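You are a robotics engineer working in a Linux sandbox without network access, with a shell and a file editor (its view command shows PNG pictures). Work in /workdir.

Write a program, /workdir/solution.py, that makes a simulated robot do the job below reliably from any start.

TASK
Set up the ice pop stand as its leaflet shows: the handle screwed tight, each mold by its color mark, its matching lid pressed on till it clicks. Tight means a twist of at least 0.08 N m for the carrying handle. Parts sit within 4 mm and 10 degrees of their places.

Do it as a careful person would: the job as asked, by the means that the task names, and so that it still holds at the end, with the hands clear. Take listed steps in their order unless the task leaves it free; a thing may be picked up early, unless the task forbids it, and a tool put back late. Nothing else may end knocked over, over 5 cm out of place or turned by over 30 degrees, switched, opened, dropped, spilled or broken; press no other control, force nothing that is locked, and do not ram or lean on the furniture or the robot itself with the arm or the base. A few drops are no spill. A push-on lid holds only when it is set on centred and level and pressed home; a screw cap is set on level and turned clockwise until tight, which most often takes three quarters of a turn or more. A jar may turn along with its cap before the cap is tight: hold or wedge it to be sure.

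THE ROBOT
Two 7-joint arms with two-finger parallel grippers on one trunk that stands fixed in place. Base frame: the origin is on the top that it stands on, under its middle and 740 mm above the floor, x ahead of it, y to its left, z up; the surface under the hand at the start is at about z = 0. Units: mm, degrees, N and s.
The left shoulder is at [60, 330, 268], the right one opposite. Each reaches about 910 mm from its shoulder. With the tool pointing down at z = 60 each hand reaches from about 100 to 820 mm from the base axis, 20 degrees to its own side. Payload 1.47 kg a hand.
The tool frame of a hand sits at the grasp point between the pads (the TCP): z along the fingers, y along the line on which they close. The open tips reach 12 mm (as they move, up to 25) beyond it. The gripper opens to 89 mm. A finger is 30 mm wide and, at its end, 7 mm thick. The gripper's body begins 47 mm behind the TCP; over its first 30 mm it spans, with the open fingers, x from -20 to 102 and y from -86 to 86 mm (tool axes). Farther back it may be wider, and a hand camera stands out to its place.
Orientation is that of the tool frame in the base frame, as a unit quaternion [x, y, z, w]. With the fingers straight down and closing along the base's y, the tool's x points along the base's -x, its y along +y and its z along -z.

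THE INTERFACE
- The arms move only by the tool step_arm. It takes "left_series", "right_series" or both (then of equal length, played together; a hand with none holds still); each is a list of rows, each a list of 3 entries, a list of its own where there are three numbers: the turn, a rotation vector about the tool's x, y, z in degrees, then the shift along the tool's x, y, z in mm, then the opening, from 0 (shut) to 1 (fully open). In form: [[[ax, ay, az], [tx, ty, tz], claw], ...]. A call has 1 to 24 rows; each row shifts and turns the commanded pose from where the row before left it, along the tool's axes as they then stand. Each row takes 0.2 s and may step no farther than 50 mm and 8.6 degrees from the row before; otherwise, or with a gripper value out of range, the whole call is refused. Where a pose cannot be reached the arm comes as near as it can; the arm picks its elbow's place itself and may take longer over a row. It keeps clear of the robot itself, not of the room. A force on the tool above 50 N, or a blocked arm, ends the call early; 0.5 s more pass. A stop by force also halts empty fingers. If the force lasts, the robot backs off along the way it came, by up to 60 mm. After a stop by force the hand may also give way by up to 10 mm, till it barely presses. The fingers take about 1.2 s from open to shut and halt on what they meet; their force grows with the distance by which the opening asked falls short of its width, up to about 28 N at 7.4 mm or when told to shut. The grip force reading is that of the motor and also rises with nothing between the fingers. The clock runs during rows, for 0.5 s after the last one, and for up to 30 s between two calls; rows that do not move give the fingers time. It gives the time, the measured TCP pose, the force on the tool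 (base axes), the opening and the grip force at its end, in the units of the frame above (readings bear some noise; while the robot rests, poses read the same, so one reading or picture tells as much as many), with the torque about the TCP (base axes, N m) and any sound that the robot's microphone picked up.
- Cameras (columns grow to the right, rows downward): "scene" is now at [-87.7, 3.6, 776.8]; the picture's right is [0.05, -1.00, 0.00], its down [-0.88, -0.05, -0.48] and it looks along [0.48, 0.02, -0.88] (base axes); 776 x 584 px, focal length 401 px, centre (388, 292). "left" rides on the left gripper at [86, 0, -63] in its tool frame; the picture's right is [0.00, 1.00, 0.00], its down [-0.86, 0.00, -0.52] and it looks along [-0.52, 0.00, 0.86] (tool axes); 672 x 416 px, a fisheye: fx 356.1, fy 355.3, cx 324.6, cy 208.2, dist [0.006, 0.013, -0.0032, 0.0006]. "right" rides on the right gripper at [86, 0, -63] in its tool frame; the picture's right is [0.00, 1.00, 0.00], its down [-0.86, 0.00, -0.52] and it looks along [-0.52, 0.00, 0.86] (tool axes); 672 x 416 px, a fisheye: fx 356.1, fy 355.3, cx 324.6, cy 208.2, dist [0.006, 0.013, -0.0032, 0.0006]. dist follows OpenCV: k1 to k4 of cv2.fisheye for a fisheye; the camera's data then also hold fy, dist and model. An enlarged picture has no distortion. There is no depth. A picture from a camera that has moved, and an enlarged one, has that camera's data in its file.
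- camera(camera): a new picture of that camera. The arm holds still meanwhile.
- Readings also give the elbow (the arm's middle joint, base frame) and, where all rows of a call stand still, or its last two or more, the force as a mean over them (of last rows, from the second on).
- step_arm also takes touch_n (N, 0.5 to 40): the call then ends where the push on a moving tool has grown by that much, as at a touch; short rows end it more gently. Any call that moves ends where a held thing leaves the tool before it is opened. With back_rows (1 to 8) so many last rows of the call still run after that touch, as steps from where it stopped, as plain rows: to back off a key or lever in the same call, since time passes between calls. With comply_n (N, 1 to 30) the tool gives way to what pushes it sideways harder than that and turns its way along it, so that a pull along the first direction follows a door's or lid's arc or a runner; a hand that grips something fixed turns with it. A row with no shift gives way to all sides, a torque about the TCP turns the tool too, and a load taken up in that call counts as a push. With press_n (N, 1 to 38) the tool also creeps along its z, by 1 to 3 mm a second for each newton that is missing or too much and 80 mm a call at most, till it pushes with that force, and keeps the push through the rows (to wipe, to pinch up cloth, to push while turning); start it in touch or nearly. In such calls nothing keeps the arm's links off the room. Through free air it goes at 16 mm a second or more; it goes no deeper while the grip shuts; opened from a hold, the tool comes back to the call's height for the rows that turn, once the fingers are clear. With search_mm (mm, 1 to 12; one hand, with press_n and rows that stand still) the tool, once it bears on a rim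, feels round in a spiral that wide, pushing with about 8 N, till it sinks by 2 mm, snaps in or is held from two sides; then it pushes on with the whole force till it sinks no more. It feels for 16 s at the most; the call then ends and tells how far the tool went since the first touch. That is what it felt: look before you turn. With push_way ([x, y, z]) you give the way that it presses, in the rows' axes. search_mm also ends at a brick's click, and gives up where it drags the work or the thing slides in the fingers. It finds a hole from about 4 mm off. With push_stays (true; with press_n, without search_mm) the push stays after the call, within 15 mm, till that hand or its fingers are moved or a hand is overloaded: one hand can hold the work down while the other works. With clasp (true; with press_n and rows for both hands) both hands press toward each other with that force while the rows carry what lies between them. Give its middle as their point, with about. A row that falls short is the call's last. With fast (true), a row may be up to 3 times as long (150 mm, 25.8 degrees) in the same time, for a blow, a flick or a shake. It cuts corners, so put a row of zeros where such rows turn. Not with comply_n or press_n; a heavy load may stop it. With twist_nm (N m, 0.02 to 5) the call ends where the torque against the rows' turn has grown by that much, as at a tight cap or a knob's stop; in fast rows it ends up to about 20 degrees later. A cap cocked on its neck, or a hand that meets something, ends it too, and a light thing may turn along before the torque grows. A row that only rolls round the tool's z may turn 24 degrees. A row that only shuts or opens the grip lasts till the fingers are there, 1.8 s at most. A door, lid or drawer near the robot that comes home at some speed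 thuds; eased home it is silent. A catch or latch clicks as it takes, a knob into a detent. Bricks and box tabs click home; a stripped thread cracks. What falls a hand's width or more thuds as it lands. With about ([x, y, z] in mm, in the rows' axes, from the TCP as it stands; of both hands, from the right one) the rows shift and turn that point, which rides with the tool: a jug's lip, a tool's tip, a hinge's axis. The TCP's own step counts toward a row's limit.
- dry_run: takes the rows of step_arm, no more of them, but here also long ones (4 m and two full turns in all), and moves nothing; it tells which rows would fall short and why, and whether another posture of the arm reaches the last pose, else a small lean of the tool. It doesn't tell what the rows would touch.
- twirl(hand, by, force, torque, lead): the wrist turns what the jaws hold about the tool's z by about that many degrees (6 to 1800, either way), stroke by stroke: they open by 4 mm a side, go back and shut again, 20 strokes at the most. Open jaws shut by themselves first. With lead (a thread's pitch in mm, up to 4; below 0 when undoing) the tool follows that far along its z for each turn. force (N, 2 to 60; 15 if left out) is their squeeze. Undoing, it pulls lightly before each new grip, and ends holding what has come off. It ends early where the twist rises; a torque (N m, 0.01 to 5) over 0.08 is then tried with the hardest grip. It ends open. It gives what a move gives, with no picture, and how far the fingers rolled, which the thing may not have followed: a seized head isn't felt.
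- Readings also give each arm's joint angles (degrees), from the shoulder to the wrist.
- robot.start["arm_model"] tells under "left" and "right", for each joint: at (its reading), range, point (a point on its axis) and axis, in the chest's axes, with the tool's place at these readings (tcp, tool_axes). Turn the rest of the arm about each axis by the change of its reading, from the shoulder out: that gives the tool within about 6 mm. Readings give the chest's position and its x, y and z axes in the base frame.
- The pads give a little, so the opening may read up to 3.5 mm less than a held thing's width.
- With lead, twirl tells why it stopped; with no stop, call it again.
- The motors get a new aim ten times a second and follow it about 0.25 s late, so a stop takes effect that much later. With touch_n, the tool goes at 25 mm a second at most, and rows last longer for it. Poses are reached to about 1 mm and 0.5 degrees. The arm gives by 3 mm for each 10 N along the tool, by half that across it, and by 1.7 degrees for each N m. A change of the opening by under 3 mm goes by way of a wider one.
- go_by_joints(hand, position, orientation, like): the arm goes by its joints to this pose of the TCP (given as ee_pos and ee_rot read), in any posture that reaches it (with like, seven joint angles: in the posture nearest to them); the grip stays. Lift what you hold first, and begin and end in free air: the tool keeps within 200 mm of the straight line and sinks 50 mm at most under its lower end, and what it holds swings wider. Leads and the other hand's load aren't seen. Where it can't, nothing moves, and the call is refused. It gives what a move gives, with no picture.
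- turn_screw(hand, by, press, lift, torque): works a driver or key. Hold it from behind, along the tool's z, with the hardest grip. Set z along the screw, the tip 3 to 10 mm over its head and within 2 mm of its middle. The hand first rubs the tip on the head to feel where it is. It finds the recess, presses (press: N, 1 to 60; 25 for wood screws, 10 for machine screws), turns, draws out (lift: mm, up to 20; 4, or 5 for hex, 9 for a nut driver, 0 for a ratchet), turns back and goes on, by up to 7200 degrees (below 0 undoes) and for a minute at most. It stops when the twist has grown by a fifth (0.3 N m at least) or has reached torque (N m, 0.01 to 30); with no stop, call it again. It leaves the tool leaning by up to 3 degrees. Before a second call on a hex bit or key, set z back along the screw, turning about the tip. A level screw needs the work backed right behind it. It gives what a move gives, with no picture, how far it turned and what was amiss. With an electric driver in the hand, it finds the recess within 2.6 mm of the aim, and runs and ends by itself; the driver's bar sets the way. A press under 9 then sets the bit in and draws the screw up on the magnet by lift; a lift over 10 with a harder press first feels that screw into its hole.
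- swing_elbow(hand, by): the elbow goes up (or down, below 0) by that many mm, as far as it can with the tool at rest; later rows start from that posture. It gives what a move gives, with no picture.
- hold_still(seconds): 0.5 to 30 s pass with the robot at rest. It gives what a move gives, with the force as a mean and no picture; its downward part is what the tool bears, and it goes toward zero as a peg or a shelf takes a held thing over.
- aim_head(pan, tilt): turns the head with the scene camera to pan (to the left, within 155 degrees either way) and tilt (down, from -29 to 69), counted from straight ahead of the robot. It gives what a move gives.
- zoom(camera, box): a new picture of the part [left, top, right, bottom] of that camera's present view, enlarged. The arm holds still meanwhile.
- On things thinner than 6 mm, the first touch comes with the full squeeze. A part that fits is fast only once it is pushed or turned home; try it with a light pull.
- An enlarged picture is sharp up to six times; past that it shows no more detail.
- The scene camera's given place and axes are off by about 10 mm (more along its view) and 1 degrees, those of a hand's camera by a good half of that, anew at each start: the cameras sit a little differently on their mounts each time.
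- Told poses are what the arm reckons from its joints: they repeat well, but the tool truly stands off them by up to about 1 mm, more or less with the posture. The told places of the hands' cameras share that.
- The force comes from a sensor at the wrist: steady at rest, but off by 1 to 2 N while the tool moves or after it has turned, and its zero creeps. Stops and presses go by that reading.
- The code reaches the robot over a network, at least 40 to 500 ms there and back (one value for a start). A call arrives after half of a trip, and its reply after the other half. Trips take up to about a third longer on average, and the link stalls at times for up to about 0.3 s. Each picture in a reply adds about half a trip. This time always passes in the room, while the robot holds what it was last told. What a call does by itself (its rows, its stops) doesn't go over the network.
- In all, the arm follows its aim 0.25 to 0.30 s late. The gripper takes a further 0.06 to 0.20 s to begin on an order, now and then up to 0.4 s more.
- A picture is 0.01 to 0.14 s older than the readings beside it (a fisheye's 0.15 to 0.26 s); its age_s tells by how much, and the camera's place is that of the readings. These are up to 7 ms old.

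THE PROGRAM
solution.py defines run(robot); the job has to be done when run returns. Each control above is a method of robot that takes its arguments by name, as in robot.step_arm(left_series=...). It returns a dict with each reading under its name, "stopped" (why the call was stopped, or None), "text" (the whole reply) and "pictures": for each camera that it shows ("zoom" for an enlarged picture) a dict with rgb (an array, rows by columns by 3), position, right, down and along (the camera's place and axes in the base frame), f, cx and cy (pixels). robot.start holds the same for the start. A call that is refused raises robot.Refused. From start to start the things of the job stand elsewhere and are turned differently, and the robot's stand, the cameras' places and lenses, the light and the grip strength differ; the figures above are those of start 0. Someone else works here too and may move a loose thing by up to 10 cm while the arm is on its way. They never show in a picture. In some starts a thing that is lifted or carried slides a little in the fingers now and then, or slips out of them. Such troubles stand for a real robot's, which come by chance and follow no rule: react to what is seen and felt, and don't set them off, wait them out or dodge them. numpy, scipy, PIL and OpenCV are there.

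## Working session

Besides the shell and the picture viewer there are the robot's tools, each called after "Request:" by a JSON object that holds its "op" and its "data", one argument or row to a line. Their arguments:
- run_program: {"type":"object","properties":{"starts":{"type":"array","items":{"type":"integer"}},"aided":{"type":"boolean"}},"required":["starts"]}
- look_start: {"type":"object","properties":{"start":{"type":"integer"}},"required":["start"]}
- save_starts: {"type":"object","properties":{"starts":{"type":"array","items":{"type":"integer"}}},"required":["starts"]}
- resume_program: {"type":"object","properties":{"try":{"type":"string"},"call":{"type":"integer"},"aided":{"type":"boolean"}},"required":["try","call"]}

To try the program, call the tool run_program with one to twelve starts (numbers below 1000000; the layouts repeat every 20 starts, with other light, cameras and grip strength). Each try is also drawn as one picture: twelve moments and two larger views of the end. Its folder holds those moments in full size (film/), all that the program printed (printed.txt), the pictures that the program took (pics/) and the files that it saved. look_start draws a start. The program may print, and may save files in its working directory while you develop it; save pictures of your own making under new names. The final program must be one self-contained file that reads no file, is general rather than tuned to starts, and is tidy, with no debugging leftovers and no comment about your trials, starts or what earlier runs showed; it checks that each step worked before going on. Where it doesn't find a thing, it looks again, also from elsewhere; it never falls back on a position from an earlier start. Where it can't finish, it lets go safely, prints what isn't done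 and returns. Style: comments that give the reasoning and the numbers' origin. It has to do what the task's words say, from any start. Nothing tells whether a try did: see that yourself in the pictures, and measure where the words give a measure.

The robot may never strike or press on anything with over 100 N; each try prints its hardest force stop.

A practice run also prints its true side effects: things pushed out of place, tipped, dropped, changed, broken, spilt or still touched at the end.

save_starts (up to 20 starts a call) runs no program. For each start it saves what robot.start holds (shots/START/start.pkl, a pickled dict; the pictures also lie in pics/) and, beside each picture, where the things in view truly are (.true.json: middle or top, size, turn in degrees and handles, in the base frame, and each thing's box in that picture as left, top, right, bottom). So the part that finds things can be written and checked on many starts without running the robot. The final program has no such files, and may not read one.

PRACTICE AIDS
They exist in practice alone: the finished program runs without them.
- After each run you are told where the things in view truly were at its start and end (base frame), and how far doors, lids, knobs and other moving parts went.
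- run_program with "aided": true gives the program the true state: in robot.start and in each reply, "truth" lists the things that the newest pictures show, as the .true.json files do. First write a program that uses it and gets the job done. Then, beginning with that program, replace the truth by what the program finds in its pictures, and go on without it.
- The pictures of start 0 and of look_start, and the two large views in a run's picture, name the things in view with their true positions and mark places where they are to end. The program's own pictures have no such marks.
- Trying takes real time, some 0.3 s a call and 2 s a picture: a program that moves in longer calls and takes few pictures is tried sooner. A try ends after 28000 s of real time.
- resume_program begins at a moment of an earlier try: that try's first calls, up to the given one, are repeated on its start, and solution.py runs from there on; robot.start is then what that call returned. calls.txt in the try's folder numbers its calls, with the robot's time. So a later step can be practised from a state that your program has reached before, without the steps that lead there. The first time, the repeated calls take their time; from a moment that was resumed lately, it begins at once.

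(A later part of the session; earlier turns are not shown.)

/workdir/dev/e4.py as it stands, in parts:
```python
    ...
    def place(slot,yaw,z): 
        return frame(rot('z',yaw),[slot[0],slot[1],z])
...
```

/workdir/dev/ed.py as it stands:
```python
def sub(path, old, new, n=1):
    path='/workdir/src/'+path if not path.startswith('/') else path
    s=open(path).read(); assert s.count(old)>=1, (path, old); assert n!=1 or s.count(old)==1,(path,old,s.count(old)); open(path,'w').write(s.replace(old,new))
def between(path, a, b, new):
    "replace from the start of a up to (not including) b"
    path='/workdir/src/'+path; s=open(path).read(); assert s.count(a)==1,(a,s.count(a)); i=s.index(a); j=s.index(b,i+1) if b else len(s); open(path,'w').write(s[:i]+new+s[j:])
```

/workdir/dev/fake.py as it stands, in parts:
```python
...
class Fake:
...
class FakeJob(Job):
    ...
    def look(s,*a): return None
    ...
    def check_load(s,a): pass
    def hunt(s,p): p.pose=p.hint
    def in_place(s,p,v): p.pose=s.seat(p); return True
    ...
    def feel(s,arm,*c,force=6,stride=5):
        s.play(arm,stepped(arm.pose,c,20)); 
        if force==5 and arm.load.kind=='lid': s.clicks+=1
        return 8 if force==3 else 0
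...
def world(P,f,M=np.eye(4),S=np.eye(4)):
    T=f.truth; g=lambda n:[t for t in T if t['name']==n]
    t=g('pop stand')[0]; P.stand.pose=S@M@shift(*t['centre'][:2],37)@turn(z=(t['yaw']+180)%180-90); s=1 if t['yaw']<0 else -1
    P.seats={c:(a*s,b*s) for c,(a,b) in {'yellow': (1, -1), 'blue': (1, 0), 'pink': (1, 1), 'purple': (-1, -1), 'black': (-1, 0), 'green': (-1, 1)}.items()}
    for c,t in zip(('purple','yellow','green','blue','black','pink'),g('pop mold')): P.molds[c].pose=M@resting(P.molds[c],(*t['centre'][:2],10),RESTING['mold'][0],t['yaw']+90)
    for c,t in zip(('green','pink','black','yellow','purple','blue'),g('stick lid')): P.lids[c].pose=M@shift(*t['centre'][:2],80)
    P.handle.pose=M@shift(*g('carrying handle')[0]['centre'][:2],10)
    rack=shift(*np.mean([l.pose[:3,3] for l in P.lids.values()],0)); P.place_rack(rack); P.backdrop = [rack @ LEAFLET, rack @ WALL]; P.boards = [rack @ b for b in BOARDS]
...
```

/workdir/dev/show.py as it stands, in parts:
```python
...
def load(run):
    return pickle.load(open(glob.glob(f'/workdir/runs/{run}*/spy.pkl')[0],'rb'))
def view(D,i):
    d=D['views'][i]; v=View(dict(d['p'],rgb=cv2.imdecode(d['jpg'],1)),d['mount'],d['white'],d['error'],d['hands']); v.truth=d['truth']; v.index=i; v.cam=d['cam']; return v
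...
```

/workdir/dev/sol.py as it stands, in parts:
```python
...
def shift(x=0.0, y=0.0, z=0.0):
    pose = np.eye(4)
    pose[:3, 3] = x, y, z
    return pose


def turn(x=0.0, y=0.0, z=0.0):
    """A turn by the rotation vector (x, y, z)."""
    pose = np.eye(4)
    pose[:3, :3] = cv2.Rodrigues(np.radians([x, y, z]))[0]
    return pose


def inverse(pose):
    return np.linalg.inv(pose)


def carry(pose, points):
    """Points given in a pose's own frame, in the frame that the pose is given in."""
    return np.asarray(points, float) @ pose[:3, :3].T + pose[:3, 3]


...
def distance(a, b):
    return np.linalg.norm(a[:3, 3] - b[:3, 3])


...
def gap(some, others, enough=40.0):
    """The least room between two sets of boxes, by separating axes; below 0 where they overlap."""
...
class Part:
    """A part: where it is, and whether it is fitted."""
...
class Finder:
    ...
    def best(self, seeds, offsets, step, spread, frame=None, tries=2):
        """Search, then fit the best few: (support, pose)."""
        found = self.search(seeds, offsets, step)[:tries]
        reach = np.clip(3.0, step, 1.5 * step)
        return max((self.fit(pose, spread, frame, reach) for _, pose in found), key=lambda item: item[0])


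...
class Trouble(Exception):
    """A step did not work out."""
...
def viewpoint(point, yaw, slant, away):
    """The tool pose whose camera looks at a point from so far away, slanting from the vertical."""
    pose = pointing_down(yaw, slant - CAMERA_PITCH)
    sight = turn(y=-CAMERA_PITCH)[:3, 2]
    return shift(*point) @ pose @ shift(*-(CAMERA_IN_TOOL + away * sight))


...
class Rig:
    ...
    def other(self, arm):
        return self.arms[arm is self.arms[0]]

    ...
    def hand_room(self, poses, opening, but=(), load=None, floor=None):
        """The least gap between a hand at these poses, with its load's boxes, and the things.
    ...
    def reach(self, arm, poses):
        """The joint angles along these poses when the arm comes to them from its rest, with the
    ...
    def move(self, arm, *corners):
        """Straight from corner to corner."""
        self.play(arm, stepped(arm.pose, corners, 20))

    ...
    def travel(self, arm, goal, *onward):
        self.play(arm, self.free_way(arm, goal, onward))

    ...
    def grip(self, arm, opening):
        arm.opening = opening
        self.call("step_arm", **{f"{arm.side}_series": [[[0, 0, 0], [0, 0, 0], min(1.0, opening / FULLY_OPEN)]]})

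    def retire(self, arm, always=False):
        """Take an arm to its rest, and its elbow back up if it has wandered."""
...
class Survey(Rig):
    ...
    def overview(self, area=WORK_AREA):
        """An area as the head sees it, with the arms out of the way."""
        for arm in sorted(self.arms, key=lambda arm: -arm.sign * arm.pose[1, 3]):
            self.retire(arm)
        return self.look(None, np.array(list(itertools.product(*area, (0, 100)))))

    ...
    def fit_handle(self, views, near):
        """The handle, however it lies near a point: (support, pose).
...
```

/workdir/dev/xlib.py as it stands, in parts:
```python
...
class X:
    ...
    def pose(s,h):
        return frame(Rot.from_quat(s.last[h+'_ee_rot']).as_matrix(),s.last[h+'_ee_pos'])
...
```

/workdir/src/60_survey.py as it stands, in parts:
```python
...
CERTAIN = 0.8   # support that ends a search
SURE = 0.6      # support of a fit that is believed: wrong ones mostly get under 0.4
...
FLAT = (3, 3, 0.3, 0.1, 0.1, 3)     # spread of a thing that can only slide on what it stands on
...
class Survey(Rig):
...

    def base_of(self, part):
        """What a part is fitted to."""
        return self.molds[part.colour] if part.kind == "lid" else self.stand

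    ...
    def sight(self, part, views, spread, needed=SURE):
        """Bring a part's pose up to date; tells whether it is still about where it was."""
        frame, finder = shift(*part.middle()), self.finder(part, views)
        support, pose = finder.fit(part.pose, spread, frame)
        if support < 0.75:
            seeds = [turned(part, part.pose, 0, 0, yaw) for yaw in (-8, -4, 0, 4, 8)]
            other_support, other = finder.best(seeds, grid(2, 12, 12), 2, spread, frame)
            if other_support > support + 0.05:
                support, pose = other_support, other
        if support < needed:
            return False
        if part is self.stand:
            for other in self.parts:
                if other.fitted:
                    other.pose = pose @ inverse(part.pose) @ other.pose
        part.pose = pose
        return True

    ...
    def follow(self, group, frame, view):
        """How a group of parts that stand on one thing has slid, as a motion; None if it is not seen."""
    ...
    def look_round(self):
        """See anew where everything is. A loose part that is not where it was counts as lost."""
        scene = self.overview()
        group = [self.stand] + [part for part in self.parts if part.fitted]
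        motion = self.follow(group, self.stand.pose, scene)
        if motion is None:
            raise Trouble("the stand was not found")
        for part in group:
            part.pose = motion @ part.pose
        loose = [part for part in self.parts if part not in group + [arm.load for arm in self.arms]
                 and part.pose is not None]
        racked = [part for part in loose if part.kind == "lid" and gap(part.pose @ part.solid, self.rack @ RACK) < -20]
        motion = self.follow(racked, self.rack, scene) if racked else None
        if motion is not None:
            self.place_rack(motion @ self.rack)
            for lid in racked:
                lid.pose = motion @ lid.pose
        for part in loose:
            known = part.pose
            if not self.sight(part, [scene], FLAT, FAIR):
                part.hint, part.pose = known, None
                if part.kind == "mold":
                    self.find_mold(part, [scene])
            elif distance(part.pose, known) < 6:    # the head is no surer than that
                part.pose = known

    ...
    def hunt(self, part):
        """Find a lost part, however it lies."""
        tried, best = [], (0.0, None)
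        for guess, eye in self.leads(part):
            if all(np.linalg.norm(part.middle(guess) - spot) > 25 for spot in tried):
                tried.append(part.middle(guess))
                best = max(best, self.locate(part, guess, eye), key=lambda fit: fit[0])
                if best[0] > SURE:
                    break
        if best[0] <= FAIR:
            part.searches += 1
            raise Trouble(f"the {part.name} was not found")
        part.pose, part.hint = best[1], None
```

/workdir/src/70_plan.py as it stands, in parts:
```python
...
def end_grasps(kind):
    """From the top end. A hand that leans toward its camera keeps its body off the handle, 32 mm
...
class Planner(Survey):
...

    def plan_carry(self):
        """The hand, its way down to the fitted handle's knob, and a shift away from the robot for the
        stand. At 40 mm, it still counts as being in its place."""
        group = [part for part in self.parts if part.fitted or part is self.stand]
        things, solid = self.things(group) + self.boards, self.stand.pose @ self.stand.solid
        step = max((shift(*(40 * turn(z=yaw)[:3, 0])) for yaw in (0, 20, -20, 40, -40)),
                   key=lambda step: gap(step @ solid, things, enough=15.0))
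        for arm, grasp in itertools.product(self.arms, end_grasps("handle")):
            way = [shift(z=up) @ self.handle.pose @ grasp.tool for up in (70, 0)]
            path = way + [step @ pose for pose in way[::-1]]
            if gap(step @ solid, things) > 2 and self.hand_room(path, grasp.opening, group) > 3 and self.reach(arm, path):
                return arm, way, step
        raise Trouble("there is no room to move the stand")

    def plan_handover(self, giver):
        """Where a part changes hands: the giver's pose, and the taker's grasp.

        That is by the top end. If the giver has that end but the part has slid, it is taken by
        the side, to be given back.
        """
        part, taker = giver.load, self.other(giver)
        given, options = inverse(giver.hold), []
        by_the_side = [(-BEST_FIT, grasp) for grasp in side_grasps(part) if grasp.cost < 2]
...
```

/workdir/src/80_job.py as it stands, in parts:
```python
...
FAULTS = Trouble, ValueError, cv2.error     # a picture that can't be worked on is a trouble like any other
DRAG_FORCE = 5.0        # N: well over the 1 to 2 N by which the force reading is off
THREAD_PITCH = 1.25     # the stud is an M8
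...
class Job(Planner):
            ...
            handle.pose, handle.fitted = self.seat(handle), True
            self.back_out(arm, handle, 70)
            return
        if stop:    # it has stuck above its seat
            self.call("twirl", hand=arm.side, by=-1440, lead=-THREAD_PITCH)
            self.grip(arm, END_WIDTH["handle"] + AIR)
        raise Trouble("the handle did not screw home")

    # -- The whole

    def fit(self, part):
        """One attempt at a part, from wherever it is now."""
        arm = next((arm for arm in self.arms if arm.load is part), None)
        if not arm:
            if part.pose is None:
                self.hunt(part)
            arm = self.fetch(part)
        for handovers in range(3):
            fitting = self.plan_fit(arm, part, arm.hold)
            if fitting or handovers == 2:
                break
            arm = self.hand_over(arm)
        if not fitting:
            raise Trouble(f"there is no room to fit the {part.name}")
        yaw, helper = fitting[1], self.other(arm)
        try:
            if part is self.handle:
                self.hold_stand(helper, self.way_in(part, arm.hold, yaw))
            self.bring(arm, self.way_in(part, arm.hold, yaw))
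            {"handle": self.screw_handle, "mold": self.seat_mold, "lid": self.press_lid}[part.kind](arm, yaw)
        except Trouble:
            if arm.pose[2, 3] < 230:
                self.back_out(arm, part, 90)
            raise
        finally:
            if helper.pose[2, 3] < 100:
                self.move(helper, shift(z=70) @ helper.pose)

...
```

```bash
cd /workdir/dev; cat > /tmp/e.py <<'E'
from ed import *
between('70_plan.py','    def plan_carry(self):','    def plan_handover(self, giver):','''    def plan_carry(self):
        """The hand and grasp to carry the stand by its handle, and a step away from the robot.
        After 40 mm, it still counts as being in its place."""
        things, solid = self.things(self.assembly()) + self.boards, self.stand.pose @ self.stand.solid
        step = max((shift(*(40 * turn(z=yaw)[:3, 0])) for yaw in (0, 20, -20, 40, -40)),
                   key=lambda step: gap(step @ solid, things, enough=15.0))
        for arm, grasp in itertools.product(self.arms, end_grasps("handle")) if gap(step @ solid, things) > 2 else ():
            tool = self.handle.pose @ grasp.tool
            way = [shift(z=70) @ tool, tool, step @ tool, shift(z=70) @ step @ tool]
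            if self.hand_room(way, grasp.opening, self.assembly()) > 3 and self.reach(arm, way):
                return arm, grasp, step
        raise Trouble("there is no room to move the stand")

''')
sub('80_job.py','''    # -- The whole
''','''    def carry_stand(self):
        """Carry the stand a little way out, just clear of the table."""
        arm, grasp, step = self.plan_carry()
        self.retire(self.other(arm))
        self.grip(arm, grasp.opening)
        self.travel(arm, shift(z=70) @ self.handle.pose @ grasp.tool, self.handle.pose @ grasp.tool)
        if not self.sight(self.stand, [self.look(arm)], FLAT):
            raise Trouble("the stand is not where it was")
        goal = self.handle.pose @ grasp.tool
        if self.feel(arm, shift(z=40) @ goal, goal) < 4:
            self.grip(arm, 0.0)
            if arm.width > grasp.width - 4.5:
                self.feel(arm, shift(z=4) @ goal, shift(z=4) @ step @ goal, step @ goal, force=10.0)
                self.shift_stand(shift(*(arm.pose - goal)[:2, 3]))
            self.grip(arm, grasp.opening)
        self.move(arm, shift(z=70) @ arm.pose)
        raise Trouble("the stand was too near to the robot to work on")

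    # -- The whole
''')
sub('80_job.py','''        if not arm:
            if part.pose is None:''','''        if not arm:
            if self.handle.fitted and self.stand.pose[0, 3] < NEAREST_STAND:
                self.carry_stand()
            if part.pose is None:''')
sub('80_job.py','''DRAG_FORCE =''','''NEAREST_STAND = 193.0   # any nearer, there is no room for a hand between the inner slots and the head's pole
DRAG_FORCE =''')
sub('60_survey.py','''    def base_of(self, part):''','''    def assembly(self):
        """The stand and what is fitted to it."""
        return [self.stand] + [part for part in self.parts if part.fitted]

    def shift_stand(self, motion):
        for part in self.assembly():
            part.pose = motion @ part.pose

    def base_of(self, part):''')
sub('60_survey.py','''            for other in self.parts:
                if other.fitted:
                    other.pose = pose @ inverse(part.pose) @ other.pose
''','''            self.shift_stand(pose @ inverse(part.pose))
''')
sub('60_survey.py','''        group = [self.stand] + [part for part in self.parts if part.fitted]
        motion = self.follow(group, self.stand.pose, scene)
        if motion is None:
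            raise Trouble("the stand was not found")
        for part in group:
            part.pose = motion @ part.pose
        loose = [part for part in self.parts if part not in group + [arm.load for arm in self.arms]''','''        motion = self.follow(self.assembly(), self.stand.pose, scene)
        if motion is None:
            raise Trouble("the stand was not found")
        self.shift_stand(motion)
        loose = [part for part in self.parts if part not in self.assembly() + [arm.load for arm in self.arms]''')
sub('/workdir/dev/fake.py','''    def hunt(s,p)''','''    def grip(s,arm,o):
        super().grip(arm,o)
        if o==0 and s.handle.fitted and distance(arm.pose,s.handle.pose@end_grasps('handle')[0].tool)<3: arm.width=32
    def hunt(s,p)''')
E
PYTHONPATH=. python3 /tmp/e.py; cd ..; bash dev/build.sh dev/spy.py dev/full.py; cd dev; (python3 fake.py 14,0,0,-49,-16 5,0,0,-30,0 5,0,0,-55,40 9,0,0,-70,-20 > /tmp/o1 2>&1 &  python3 fake.py 7,0,0,-30,0 15,0,0,-45,20 1,0,0,-20,50 0,0,0,-90,0 > /tmp/o2 2>&1; wait); cat /tmp/o1 /tmp/o2 | uniq -c
```

```text
      1 Trouble: the stand was too near to the robot to work on.
      1 14 [0. 0.] [225. -12.] ok 573s sim, 15s cpu near 217 j4 168 dry 13 noroute 0 jumps 0 hz [15, 15, 15, 15, 15, 15] leans [15, 15, 15, 15, 15, 15]
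      1 Trouble: the stand was too near to the robot to work on.
      1 5 [0. 0.] [204.  19.] ok 580s sim, 15s cpu near 188 j4 171 dry 13 noroute 1 jumps 0 hz [20, 15, 20, 20, 20, 20] leans [15, 15, 15, 15, 15, 15]
      2 Trouble: the stand was too near to the robot to work on.
      1 5 [0. 0.] [216.  21.] ok 594s sim, 15s cpu near 206 j4 171 dry 13 noroute 1 jumps 0 hz [20, 15, 20, 20, 20, 20] leans [15, 15, 15, 15, 15, 15]
      2 Trouble: the stand was too near to the robot to work on.
      1 9 [0. 0.] [204.  -1.] ok 607s sim, 17s cpu near 188 j4 171 dry 13 noroute 0 jumps 0 hz [20, 20, 20, 20, 20, 20] leans [15, 15, 15, 15, 15, 15]
      1 Trouble: the stand was too near to the robot to work on.
      1   no side view of green mold
      1 7 [0. 0.] [210. 103.] ok 563s sim, 16s cpu near 178 j4 173 dry 13 noroute 0 jumps 0 hz [20, 20, 20, 25, 25, 25] leans [15, 15, 15, 15, 15, 3]
      1 Trouble: the stand was too near to the robot to work on.
      1 15 [0. 0.] [198. -37.] ok 563s sim, 15s cpu near 210 j4 169 dry 15 noroute 0 jumps 0 hz [20, 20, 20, 20, 20, 20] leans [15, 15, 15, 15, 15, 8]
     84 Trouble: there is no room to move the stand.
      1 1 [0. 0.] [180.  63.] FAIL 47s sim, 1s cpu near 229 j4 166 dry 1 noroute 0 jumps 0 hz [] leans []
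      2 Trouble: the stand was too near to the robot to work on.
      1 0 [0. 0.] [228.  11.] ok 581s sim, 15s cpu near 182 j4 168 dry 13 noroute 0 jumps 0 hz [15, 15, 20, 20, 15, 20] leans [15, 15, 15, 15, 15, 15]
```

```bash
cd /workdir/dev; cat > /tmp/e.py <<'E'
from ed import *
between('70_plan.py','    def plan_carry(self):','    def plan_handover(self, giver):','''    def plan_carry(self):
        """The hand and grasp to carry the stand by its handle, and a step away from the robot; or None.
        After 40 mm, it still counts as being in its place."""
        things, solid = self.things(self.assembly()) + self.boards, self.stand.pose @ self.stand.solid
        steps = [shift(*(40 * turn(z=yaw)[:3, 0])) for yaw in (0, 20, -20, 40, -40)]
        steps.sort(key=lambda step: -gap(step @ solid, things, enough=15.0))
        for step, arm, grasp in itertools.product(steps, self.arms, end_grasps("handle")):
            tool = self.handle.pose @ grasp.tool
            way = [shift(z=70) @ tool, tool, step @ tool, shift(z=70) @ step @ tool]
            if (gap(step @ solid, things) > 2 and self.hand_room(way, grasp.opening, self.assembly()) > 3
                    and self.reach(arm, way)):
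                return arm, grasp, step
        return None

''')
sub('80_job.py','''    def carry_stand(self):
        """Carry the stand a little way out, just clear of the table."""
        arm, grasp, step = self.plan_carry()
''','''    def carry_stand(self, arm, grasp, step):
        """Carry the stand a little way out, just clear of the table."""
''')
sub('80_job.py','''            if self.handle.fitted and self.stand.pose[0, 3] < NEAREST_STAND:
                self.carry_stand()
''','''            plan = self.handle.fitted and self.stand.pose[0, 3] < NEAREST_STAND and self.plan_carry()
            if plan:
                self.carry_stand(*plan)
''')
E
PYTHONPATH=. python3 /tmp/e.py; cd ..; bash dev/build.sh dev/spy.py dev/full.py; cd dev; cat > s2.py <<'E'
from a1 import *
f=Fake(14); P=FakeJob(f); P.leans=[];P.hz=[]; world(P,f); P.overview()
for p in P.parts: p.pose=None
for x in (130,150,170,185,200):
  row=[]
  for y in (-100,-50,0,50,100):
    P.stand.pose=shift(x,y,37); s=''
    for arm in P.arms:
        for yaw, slant, away in ((180, 30, 290), (90, 35, 260), (0, 31, 165), (0, 5, 270)):
            goal = viewpoint(P.stand.pose[:3, 3], yaw * arm.sign, slant, away)
            s+='r' if P.hand_room([goal], 88) <= 20 else 'x' if not P.reach(arm, [goal]) else '+'
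        s+='/'
    row.append(s)
  print(x,row)
E
python3 s2.py; python3 fake.py 1,0,0,-20,50 14,0,0,-49,-16 | uniq -c
```

```text
130 ['+r++/+rx+/', '++r+/+rr+/', '++r+/++r+/', '+rr+/++r+/', '+rx+/+r++/']
150 ['++++/++++/', '++r+/++r+/', '++r+/++r+/', '++r+/++r+/', '++++/++++/']
170 ['++++/++++/', '++++/++++/', '++++/++++/', '++++/++++/', '++++/++++/']
185 ['++++/++++/', '++++/++++/', '++++/++++/', '++++/++++/', '++++/++++/']
200 ['++++/++++/', '++++/++++/', '++++/++++/', '++++/++++/', '++++/++++/']
      1   no side view of yellow mold
     14 Trouble: there is no room to fit the pink mold.
      1 Trouble: the purple mold had to be moved into the open first.
      1 1 [0. 0.] [180.  63.] FAIL 460s sim, 20s cpu near 201 j4 173 dry 13 noroute 1 jumps 1 hz [15, 15, 20, 15, 15] leans [8, 15, 15, 15, 15, 5]
      1 Trouble: the stand was too near to the robot to work on.
      1 14 [0. 0.] [225. -12.] ok 573s sim, 16s cpu near 217 j4 168 dry 13 noroute 0 jumps 0 hz [15, 15, 15, 15, 15, 15] leans [15, 15, 15, 15, 15, 15]
```

```bash
cd /workdir/dev; cat > /tmp/e.py <<'E'
from ed import *
sub('60_survey.py','''        for yaw, slant, away in ((180, 30, 290), (90, 35, 260), (0, 31, 165), (0, 5, 270)):
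            goal = viewpoint(self.stand.pose[:3, 3], yaw * arm.sign, slant, away)
            if self.hand_room([goal], arm.width) > 20 and self.reach(arm, [goal]):''','''        for yaw, slant, away in ((180, 30, 290), (90, 35, 260), (0, 31, 165), (0, 5, 270), (135, 20, 330)):
            goal = viewpoint(self.stand.pose[:3, 3], yaw * arm.sign, slant, away)
            if len(views) < 4 and self.hand_room([goal], arm.width) > 20 and self.reach(arm, [goal]):''')
E
PYTHONPATH=. python3 /tmp/e.py; cd ..; bash dev/build.sh dev/spy.py dev/full.py; cd dev; cat h5.py; cat h1.py; cat drop.py; cat spy.py full.py
```

```text
from show import *
T=pickle.load(open('/tmp/triples.pkl','rb'))
BALL=[piece(2,*[(16.5*np.sin(a),33*np.cos(a),33*np.cos(a)) for a in np.radians(range(-75,76,15))])]
def views(o):
    V=[view(o,i) for i in range(len(o['views']))]
    for v,(a,b) in zip(V,o['origins']): v.origin,v.axes=a,b
    return V
def knobs(V,o,n=8):
    m=carry(o['guess'],(0,0,85))
    F=Finder(V,BALL,None,o['way'])
    seeds=[shift(*s) for s in grid(36,108,108,36)+(m[0],m[1],54)]
    out=[]
    for s,p in F.search(seeds,grid(4,18,18,18),4):
        if all(distance(p,q)>15 for _,q in out): out.append((s,p))
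        if len(out)==n: break
    return out
if __name__=='__main__':
  for i,o in enumerate(T):
    if o['d']<120:
        V=views(o); t0=time.time(); K=knobs(V,o)
        print(i,o['run'][-3:],int(o['d']),o['tilt'],' '.join(f"{s:.2f}/{np.linalg.norm(p[:3,3]-o['centre']):.0f}" for s,p in K),f'{time.time()-t0:.1f}s',flush=True)
from show import *
import glob
run=sys.argv[1]
D=load(run)
ks=[k for k,f in enumerate(D['fits']) if f['kind']=='handle']
k=ks[0]; f,F=finder(D,k)
t=[t for t in F.views[-1].truth if t['name']=='carrying handle'][0]; print(t['centre'], f['support'], f['pose'][:3,3], len(f['args'][0]))
print([s[:3,3] for s in f['args'][0]])
true=shift(*t['centre'][:2],10)
for v in F.views:
    c=F.contrast(v,true,grid(3,6,6),3.0); i=(c[0]/np.maximum(c[1],1)).argmax()
    print(v.index,v.cam,c[:,12],c[:,i],grid(3,6,6)[i], F.outline(v,true,4*v.pixels_per_mm(true[:3,3]))[3])
print(F.search([true],grid(3,14,14),3.0)[0][0],F.search([f['pose']],grid(3,14,14),3.0)[0][0])
print(F.fit(true,(5,5,1,.1,.1,6)))
sheet([overlay(F,v,true) for v in F.views],5,'../pics/a.png')

# ---- dev: drop each chosen part once, somewhere on its way -------------------
DROP = dict(kinds=('handle', 'mold', 'lid'), done=set(), rng=None, chance=0.6, left={})
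ATTEMPTS = 8
SEARCHES = 1
_play = Rig.play
def _dropping_play(self, arm, poses, **options):
    poses, part = list(poses), arm.load
    if DROP['rng'] is None: DROP['rng'] = np.random.default_rng(int(abs(self.cameras['left'].white.sum()) * 1000))
    rng = DROP['rng']
    if part and not options and part.kind in DROP['kinds'] and part.name not in DROP['done'] and len(poses) >= 3:
        if part.name not in DROP['left']:
            DROP['left'][part.name] = int(rng.integers(6, dict(handle=13, mold=48, lid=18)[part.kind])) if rng.random() < DROP['chance'] or part.kind == 'handle' else 9999
        n = DROP['left'][part.name]
        if n <= len(poses):
            DROP['done'].add(part.name)
            a = max(0, min(n, len(poses) - 2) - 3)
            if a: _play(self, arm, poses[:a])
            moving = poses[a:a + 6]
            steps = [inverse(p) @ q for p, q in zip([arm.pose] + moving, moving)]
            clip = lambda v: (v * min(1, 8.5 / (np.linalg.norm(v) + 1e-9))).tolist()
            rows = [[clip(rotation_vector(s)), s[:3, 3].tolist(), 0.0 if i < min(2, len(steps) - 2) else min(1.0, (arm.width + 9) / FULLY_OPEN)] for i, s in enumerate(steps)]
            print(f"DROP {part.name} from {part.middle(moving[min(2, len(moving) - 1)] @ arm.hold)}")
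            self.call('step_arm', **{f'{arm.side}_series': rows})
            self.call('step_arm', **{f'{arm.side}_series': [[[0, 0, 0], [0, 0, 0], 0.0]]})
            self.check_load(arm)
            return _play(self, arm, poses[a + 5:] or poses[-1:])
        DROP['left'][part.name] -= len(poses)
    return _play(self, arm, poses, **options)
Rig.play = _dropping_play


# ---- dev wrapper -----------------------------------------------------------
import resource, pickle, time, functools, traceback
np.set_printoptions(precision=1, suppress=True, linewidth=220)
SPY = dict(views=[], truth=None, t=0, calls=0, n=0)
def _truth_update(tr):
    if not tr: return
    old = SPY.setdefault('tr', [])
    SPY['truth'] = tr
def _wrap(cls, name, after=None, before=None):
    f = getattr(cls, name)
    @functools.wraps(f)
    def g(*a, **k):
        if before: before(*a, **k)
        r = f(*a, **k)
        if after: after(r, *a, **k)
        return r
    setattr(cls, name, g)
class SpyRobot:
    def __init__(s, robot):
        s._r = robot; s.start = robot.start; s.Refused = robot.Refused; _truth_update(robot.start.get('truth'))
    def __getattr__(s, name):
        f = getattr(s._r, name)
        def g(**k):
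            SPY['calls'] += 1
            r = f(**k); SPY['t'] = r.get('t', SPY['t'])
            if name == 'dry_run':
                if 'short' in r['text'] or not SPY.get('dry'): print(f"   [{SPY['calls']} t{SPY['t']:.0f}] dry {r['text'][:170]}")
                SPY['dry'] = 1
                return r
            if r.get('pictures'): _truth_update(r.get('truth'))
            extra = [l for l in r['text'].split('\n') if not any(l.startswith(p) for p in ('stops so far', 't:', 'left_', 'right_', 'chest', 'head pan', 'left joints', 'right joints', 'stopped'))] if name not in ('camera', 'zoom') else []
            if r['stopped'] or extra:
                h = k.get('hand') or ('left' if 'left_series' in k else 'right')
                print(f"   [{SPY['calls']} t{SPY['t']:.0f}] {name} {h} {np.array(r[h+'_ee_pos'])} F{np.array(r[h+'_wrist_force'])} w{r[h+'_grip_width']} {(r['stopped'] or '').replace('the force on the tool changed by as much as was asked','TOUCH').split('; the commanded')[0][:150]} {' | '.join(extra)[:200]}")
            return r
        return g
def _after_take(view, cam, *a, **k):
    view.index = len(SPY['views']); view.cam = cam.name; view.truth = SPY['truth']
    p = {k: v for k, v in view.picture.items() if k != 'rgb'}
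    SPY['views'].append(dict(p=p, jpg=cv2.imencode('.jpg', view.picture['rgb'], [1, 97, cv2.IMWRITE_JPEG_SAMPLING_FACTOR, cv2.IMWRITE_JPEG_SAMPLING_FACTOR_444])[1], cam=cam.name, mount=view.mount, white=cam.white, error=cam.error, hands=view.hands, truth=SPY['truth'], call=SPY['calls']))
_wrap(Camera, 'take', _after_take)
def _kind(shape):
    return next((k for k, v in SHAPES.items() if v is shape), 'slots' if shape is SLOTS else 'rack')
def _vs_truth(kind, pose, truth):
    names = dict(stand='pop stand', mold='pop mold', lid='stick lid', handle='carrying handle')
    if not truth or kind not in names: return ''
    c = carry(pose, (0, 0, dict(stand=-12.5, mold=-42.5, lid=-9, handle=71.5)[kind]))
    ts = [t for t in truth if t['name'] == names[kind]]
    if not ts: return ''
    t = min(ts, key=lambda t: np.linalg.norm(c - t['centre']))
    return f"err{c - t['centre']} tilt {angle_between(pose[:3, 2], (0, 0, 1)):.0f}/{t['tilt']}"
DEPTH = [0]
def _log_fit(name):
    f = getattr(Finder, name)
    def g(self, *a, **k):
        DEPTH[0] += 1; t0 = time.process_time()
        try: r = f(self, *a, **k)
        finally: DEPTH[0] -= 1
        if not DEPTH[0]:
            kind = _kind(self.shape); v = self.views[-1]
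            SPY.setdefault('fits', []).append(dict(kind=kind, colour=self.colour, views=[x.index for x in self.views], pose=r[1], support=r[0], way=self.in_the_way, args=a, kw=k, fn=name, origins=[(x.origin, x.axes) for x in self.views]))
            print(f"   fit{len(SPY['fits'])-1} {kind} {self.colour} v{v.index}({v.cam[0]}{len(self.views)}) s{r[0]:.2f} {r[1][:3, 3]} h{heading(r[1]):.0f} {_vs_truth(kind, r[1], v.truth)} {time.process_time()-t0:.1f}s")
        return r
    setattr(Finder, name, g)
_log_fit('fit'); _log_fit('best')
def checkpoint(job):
    SPY.setdefault('ckpt', {})[SPY['calls']] = dict(parts=[(p.pose, p.fitted, p.home) for p in job.parts], fixtures=job.fixtures, seats=job.seats,
        cams={k: (c.white, c.error) for k, c in job.cameras.items()}, extra={k: v for k, v in vars(job).items() if k in ('rack',)},
        arms=[(a.opening, job.parts.index(a.load) if a.load else None, a.hold) for a in job.arms])
def restore(robot, state, call):
    robot.start['pictures'] = {h: robot.camera(camera=h)['pictures'][h] for h in ('left', 'right')}
    job = Job(robot)
    for p, s in zip(job.parts, state['parts']): p.pose, p.fitted, p.home = s[0], s[1], s[-1]
    job.fixtures, job.seats = state['fixtures'], state['seats']; vars(job).update(state['extra']); job.place_rack(job.rack); job.backdrop = [job.rack @ LEAFLET, job.rack @ WALL]; job.boards = [job.rack @ b for b in BOARDS]
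    for k, (w, e) in state['cams'].items(): job.cameras[k].white, job.cameras[k].error = w, e
    for a, (o, l, h) in zip(job.arms, state['arms']): a.opening, a.load, a.hold, a.held_width = o, job.parts[l] if l is not None else None, h, a.width
    SPY['calls'] += call
    return job
def trace(cls, *names):
    for name in names:
        def before(self, *a, _n=name, **k):
            print(f"[{SPY['calls']} t{SPY['t']:.0f}] {_n}", *[getattr(x, 'side', None) or getattr(x, 'name', '') or getattr(x, 'style', '') for x in a])
            if _n in ('fetch', 'hand_over', 'hunt', 'look_round', 'hold_stand'): checkpoint(self)
        if hasattr(cls, name): _wrap(cls, name, before=before)
_cal = calibrate
def calibrate(*a):
    r = _cal(*a); print('   calibrate', r[0][:3], (r[0][3:]).round(2).tolist(), r[1][:3, 3], f'h{heading(r[1]):.1f} slack {r[2]:.1f}'); return r
def spied(f):
    def run(robot):
        t0 = time.time()
        try: f(SpyRobot(robot))
        except Exception: print('\n'.join(l[:160] for l in traceback.format_exc().split('\n') if l.strip(' ^~'))[-900:])
        finally:
            pickle.dump(dict(views=SPY['views'], fits=SPY.get('fits'), ckpt=SPY.get('ckpt')), open('spy.pkl', 'wb'))
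            print(f"END calls {SPY['calls']} views {len(SPY['views'])} t {SPY['t']:.0f} cpu {time.process_time():.0f} real {time.time()-t0:.0f} rss {resource.getrusage(0).ru_maxrss//1024}")
    return run
trace(Job, 'fetch', 'pick', 'drag', 'hand_over', 'seat_mold', 'press_lid', 'screw_handle', 'hold_stand', 'hunt', 'put_back', 'look_round', 'locate', 'inspect')
run = spied(run)
```

```bash
cd /workdir/dev; ls -la /tmp/triples.pkl; cat > h7.py <<'E'
from show import *
T=pickle.load(open('/tmp/triples.pkl','rb'))
def views(o):
    V=[view(o,i) for i in range(len(o['views']))]
    for v,(a,b) in zip(V,o['origins']): v.origin,v.axes=a,b
    return V
class S(Survey):
    def __init__(s,o): s.handle=Part('handle',None); s.parts=[None,s.handle]; s.backdrop=[]; s.o=o
    def things(s,but=()): return s.o['way']
for i,o in enumerate(T):
    if i%2!=int(sys.argv[1]): continue
    V=views(o); t0=time.time(); s,p=S(o).fit_handle(V,carry(o['guess'],(0,0,85)))
    print(i,o['run'][-3:],int(o['d']),o['tilt'],f"{s:.2f}", None if p is None else round(np.linalg.norm(carry(p,(0,0,71.5))-o['centre']),1),f'{time.time()-t0:.1f}s',flush=True)
E
(timeout 500 python3 h7.py 0 > /tmp/o1 2>&1 & timeout 500 python3 h7.py 1 > /tmp/o2 2>&1; wait); cat /tmp/o1 /tmp/o2 | sort -n
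```

```text
-rw-r--r-- 1 agent agent 50468011 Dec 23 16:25 /tmp/triples.pkl
0 127 15 91 0.85 0.6 29.3s
1 127 88 91 0.88 0.9 24.9s
2 127 182 91 0.46 153.5 21.9s
3 127 236 91 0.19 252.6 25.3s
4 127 39 91 0.84 0.8 25.1s
5 127 548 91 0.32 523.4 23.1s
6 127 629 91 0.14 675.9 26.9s
7 127 187 91 0.64 284.2 35.3s
8 127 156 91 0.84 0.9 19.6s
9 127 128 91 0.49 124.8 40.6s
10 127 117 91 0.44 123.9 34.4s
11 127 273 91 0.46 302.9 26.6s
12 127 200 91 0.33 309.6 24.4s
13 127 177 91 0.51 321.9 25.0s
14 127 224 91 0.44 163.4 53.3s
15 127 494 91 0.25 581.7 29.0s
16 127 437 91 0.50 512.0 21.1s
17 135 17 84 0.83 0.6 22.8s
18 135 287 84 0.30 237.2 24.6s
19 135 216 84 0.24 170.9 20.6s
20 135 79 84 0.78 0.7 19.2s
21 135 315 84 0.23 341.0 28.4s
22 135 156 84 0.26 9.3 25.9s
23 135 218 84 0.22 131.6 25.4s
24 135 358 84 0.30 309.0 48.3s
25 135 555 84 0.35 673.1 26.1s
26 135 266 84 0.44 293.0 30.6s
27 135 239 84 0.34 307.1 22.3s
28 135 307 84 0.30 300.8 27.2s
29 121 15 91 0.73 0.6 20.9s
30 121 11 91 0.73 1.1 19.8s
31 121 198 91 0.31 228.4 27.1s
32 121 92 91 0.62 1.4 16.5s
33 121 78 91 0.67 1.5 16.2s
34 121 220 91 0.30 280.9 20.4s
35 121 58 91 0.27 128.0 16.5s
37 121 327 91 0.44 383.4 19.2s
39 121 176 91 0.45 115.3 17.0s
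```

```bash
cd /workdir/dev; cat > /tmp/e.py <<'E'
from ed import *
sub('60_survey.py','''                if best[0] > SURE:
                    break''','''                if best[0] > (SURE if part.colour else CERTAIN - 0.1):   # without a colour, stray edges can mislead
                    break''')
E
PYTHONPATH=. python3 /tmp/e.py; printf "DROP['kinds'] = ('handle',)\nATTEMPTS = 14\nSEARCHES = 2\n" > only_handle.py; cd ..; bash dev/build.sh dev/spy.py dev/drop.py dev/only_handle.py dev/full.py; cp -r src /tmp/src_023; python3 -c "import solution"; cat dev/dg.sh dev/seg.sh
```

```text
#!/bin/bash
# digest of a run log
grep -E "^DROP|^Trouble|Error|heard: [^s]|\] (hunt|put_back|pick|drag|hand_over|seat_mold|press_lid|screw_handle|locate)|^Not done|^All parts" $1/printed.txt | sed -E 's/^ +\[([0-9]+) t[0-9]+\].*heard:/[\1] heard/; s/^\[([0-9]+) t[0-9]+\] /\1:/; s/Trouble: /!! /' | awk '{ if ($0 ~ /^(!!|DROP)/) printf "\n%s\n   ", substr($0,1,170); else printf "%s; ", $0 }' | sed -E 's/ +;/;/g' | grep -vE '^ *$'
echo
#!/bin/bash
# seg.sh RUN FROM TO : log lines between two call numbers
awk -v a=$2 -v b=$3 '{ if (match($0,/\[[0-9]+ t/)) c=substr($0,RSTART+1,RLENGTH-3)+0; if (c>=a && c<=b) print }' /workdir/runs/$1/printed.txt | sed -E 's/ [0-9.]+s$//; s/stopped in row ([0-9]+) \([a-z]+ hand\): /r\1 /; s/ +/ /g' | cut -c1-170
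```

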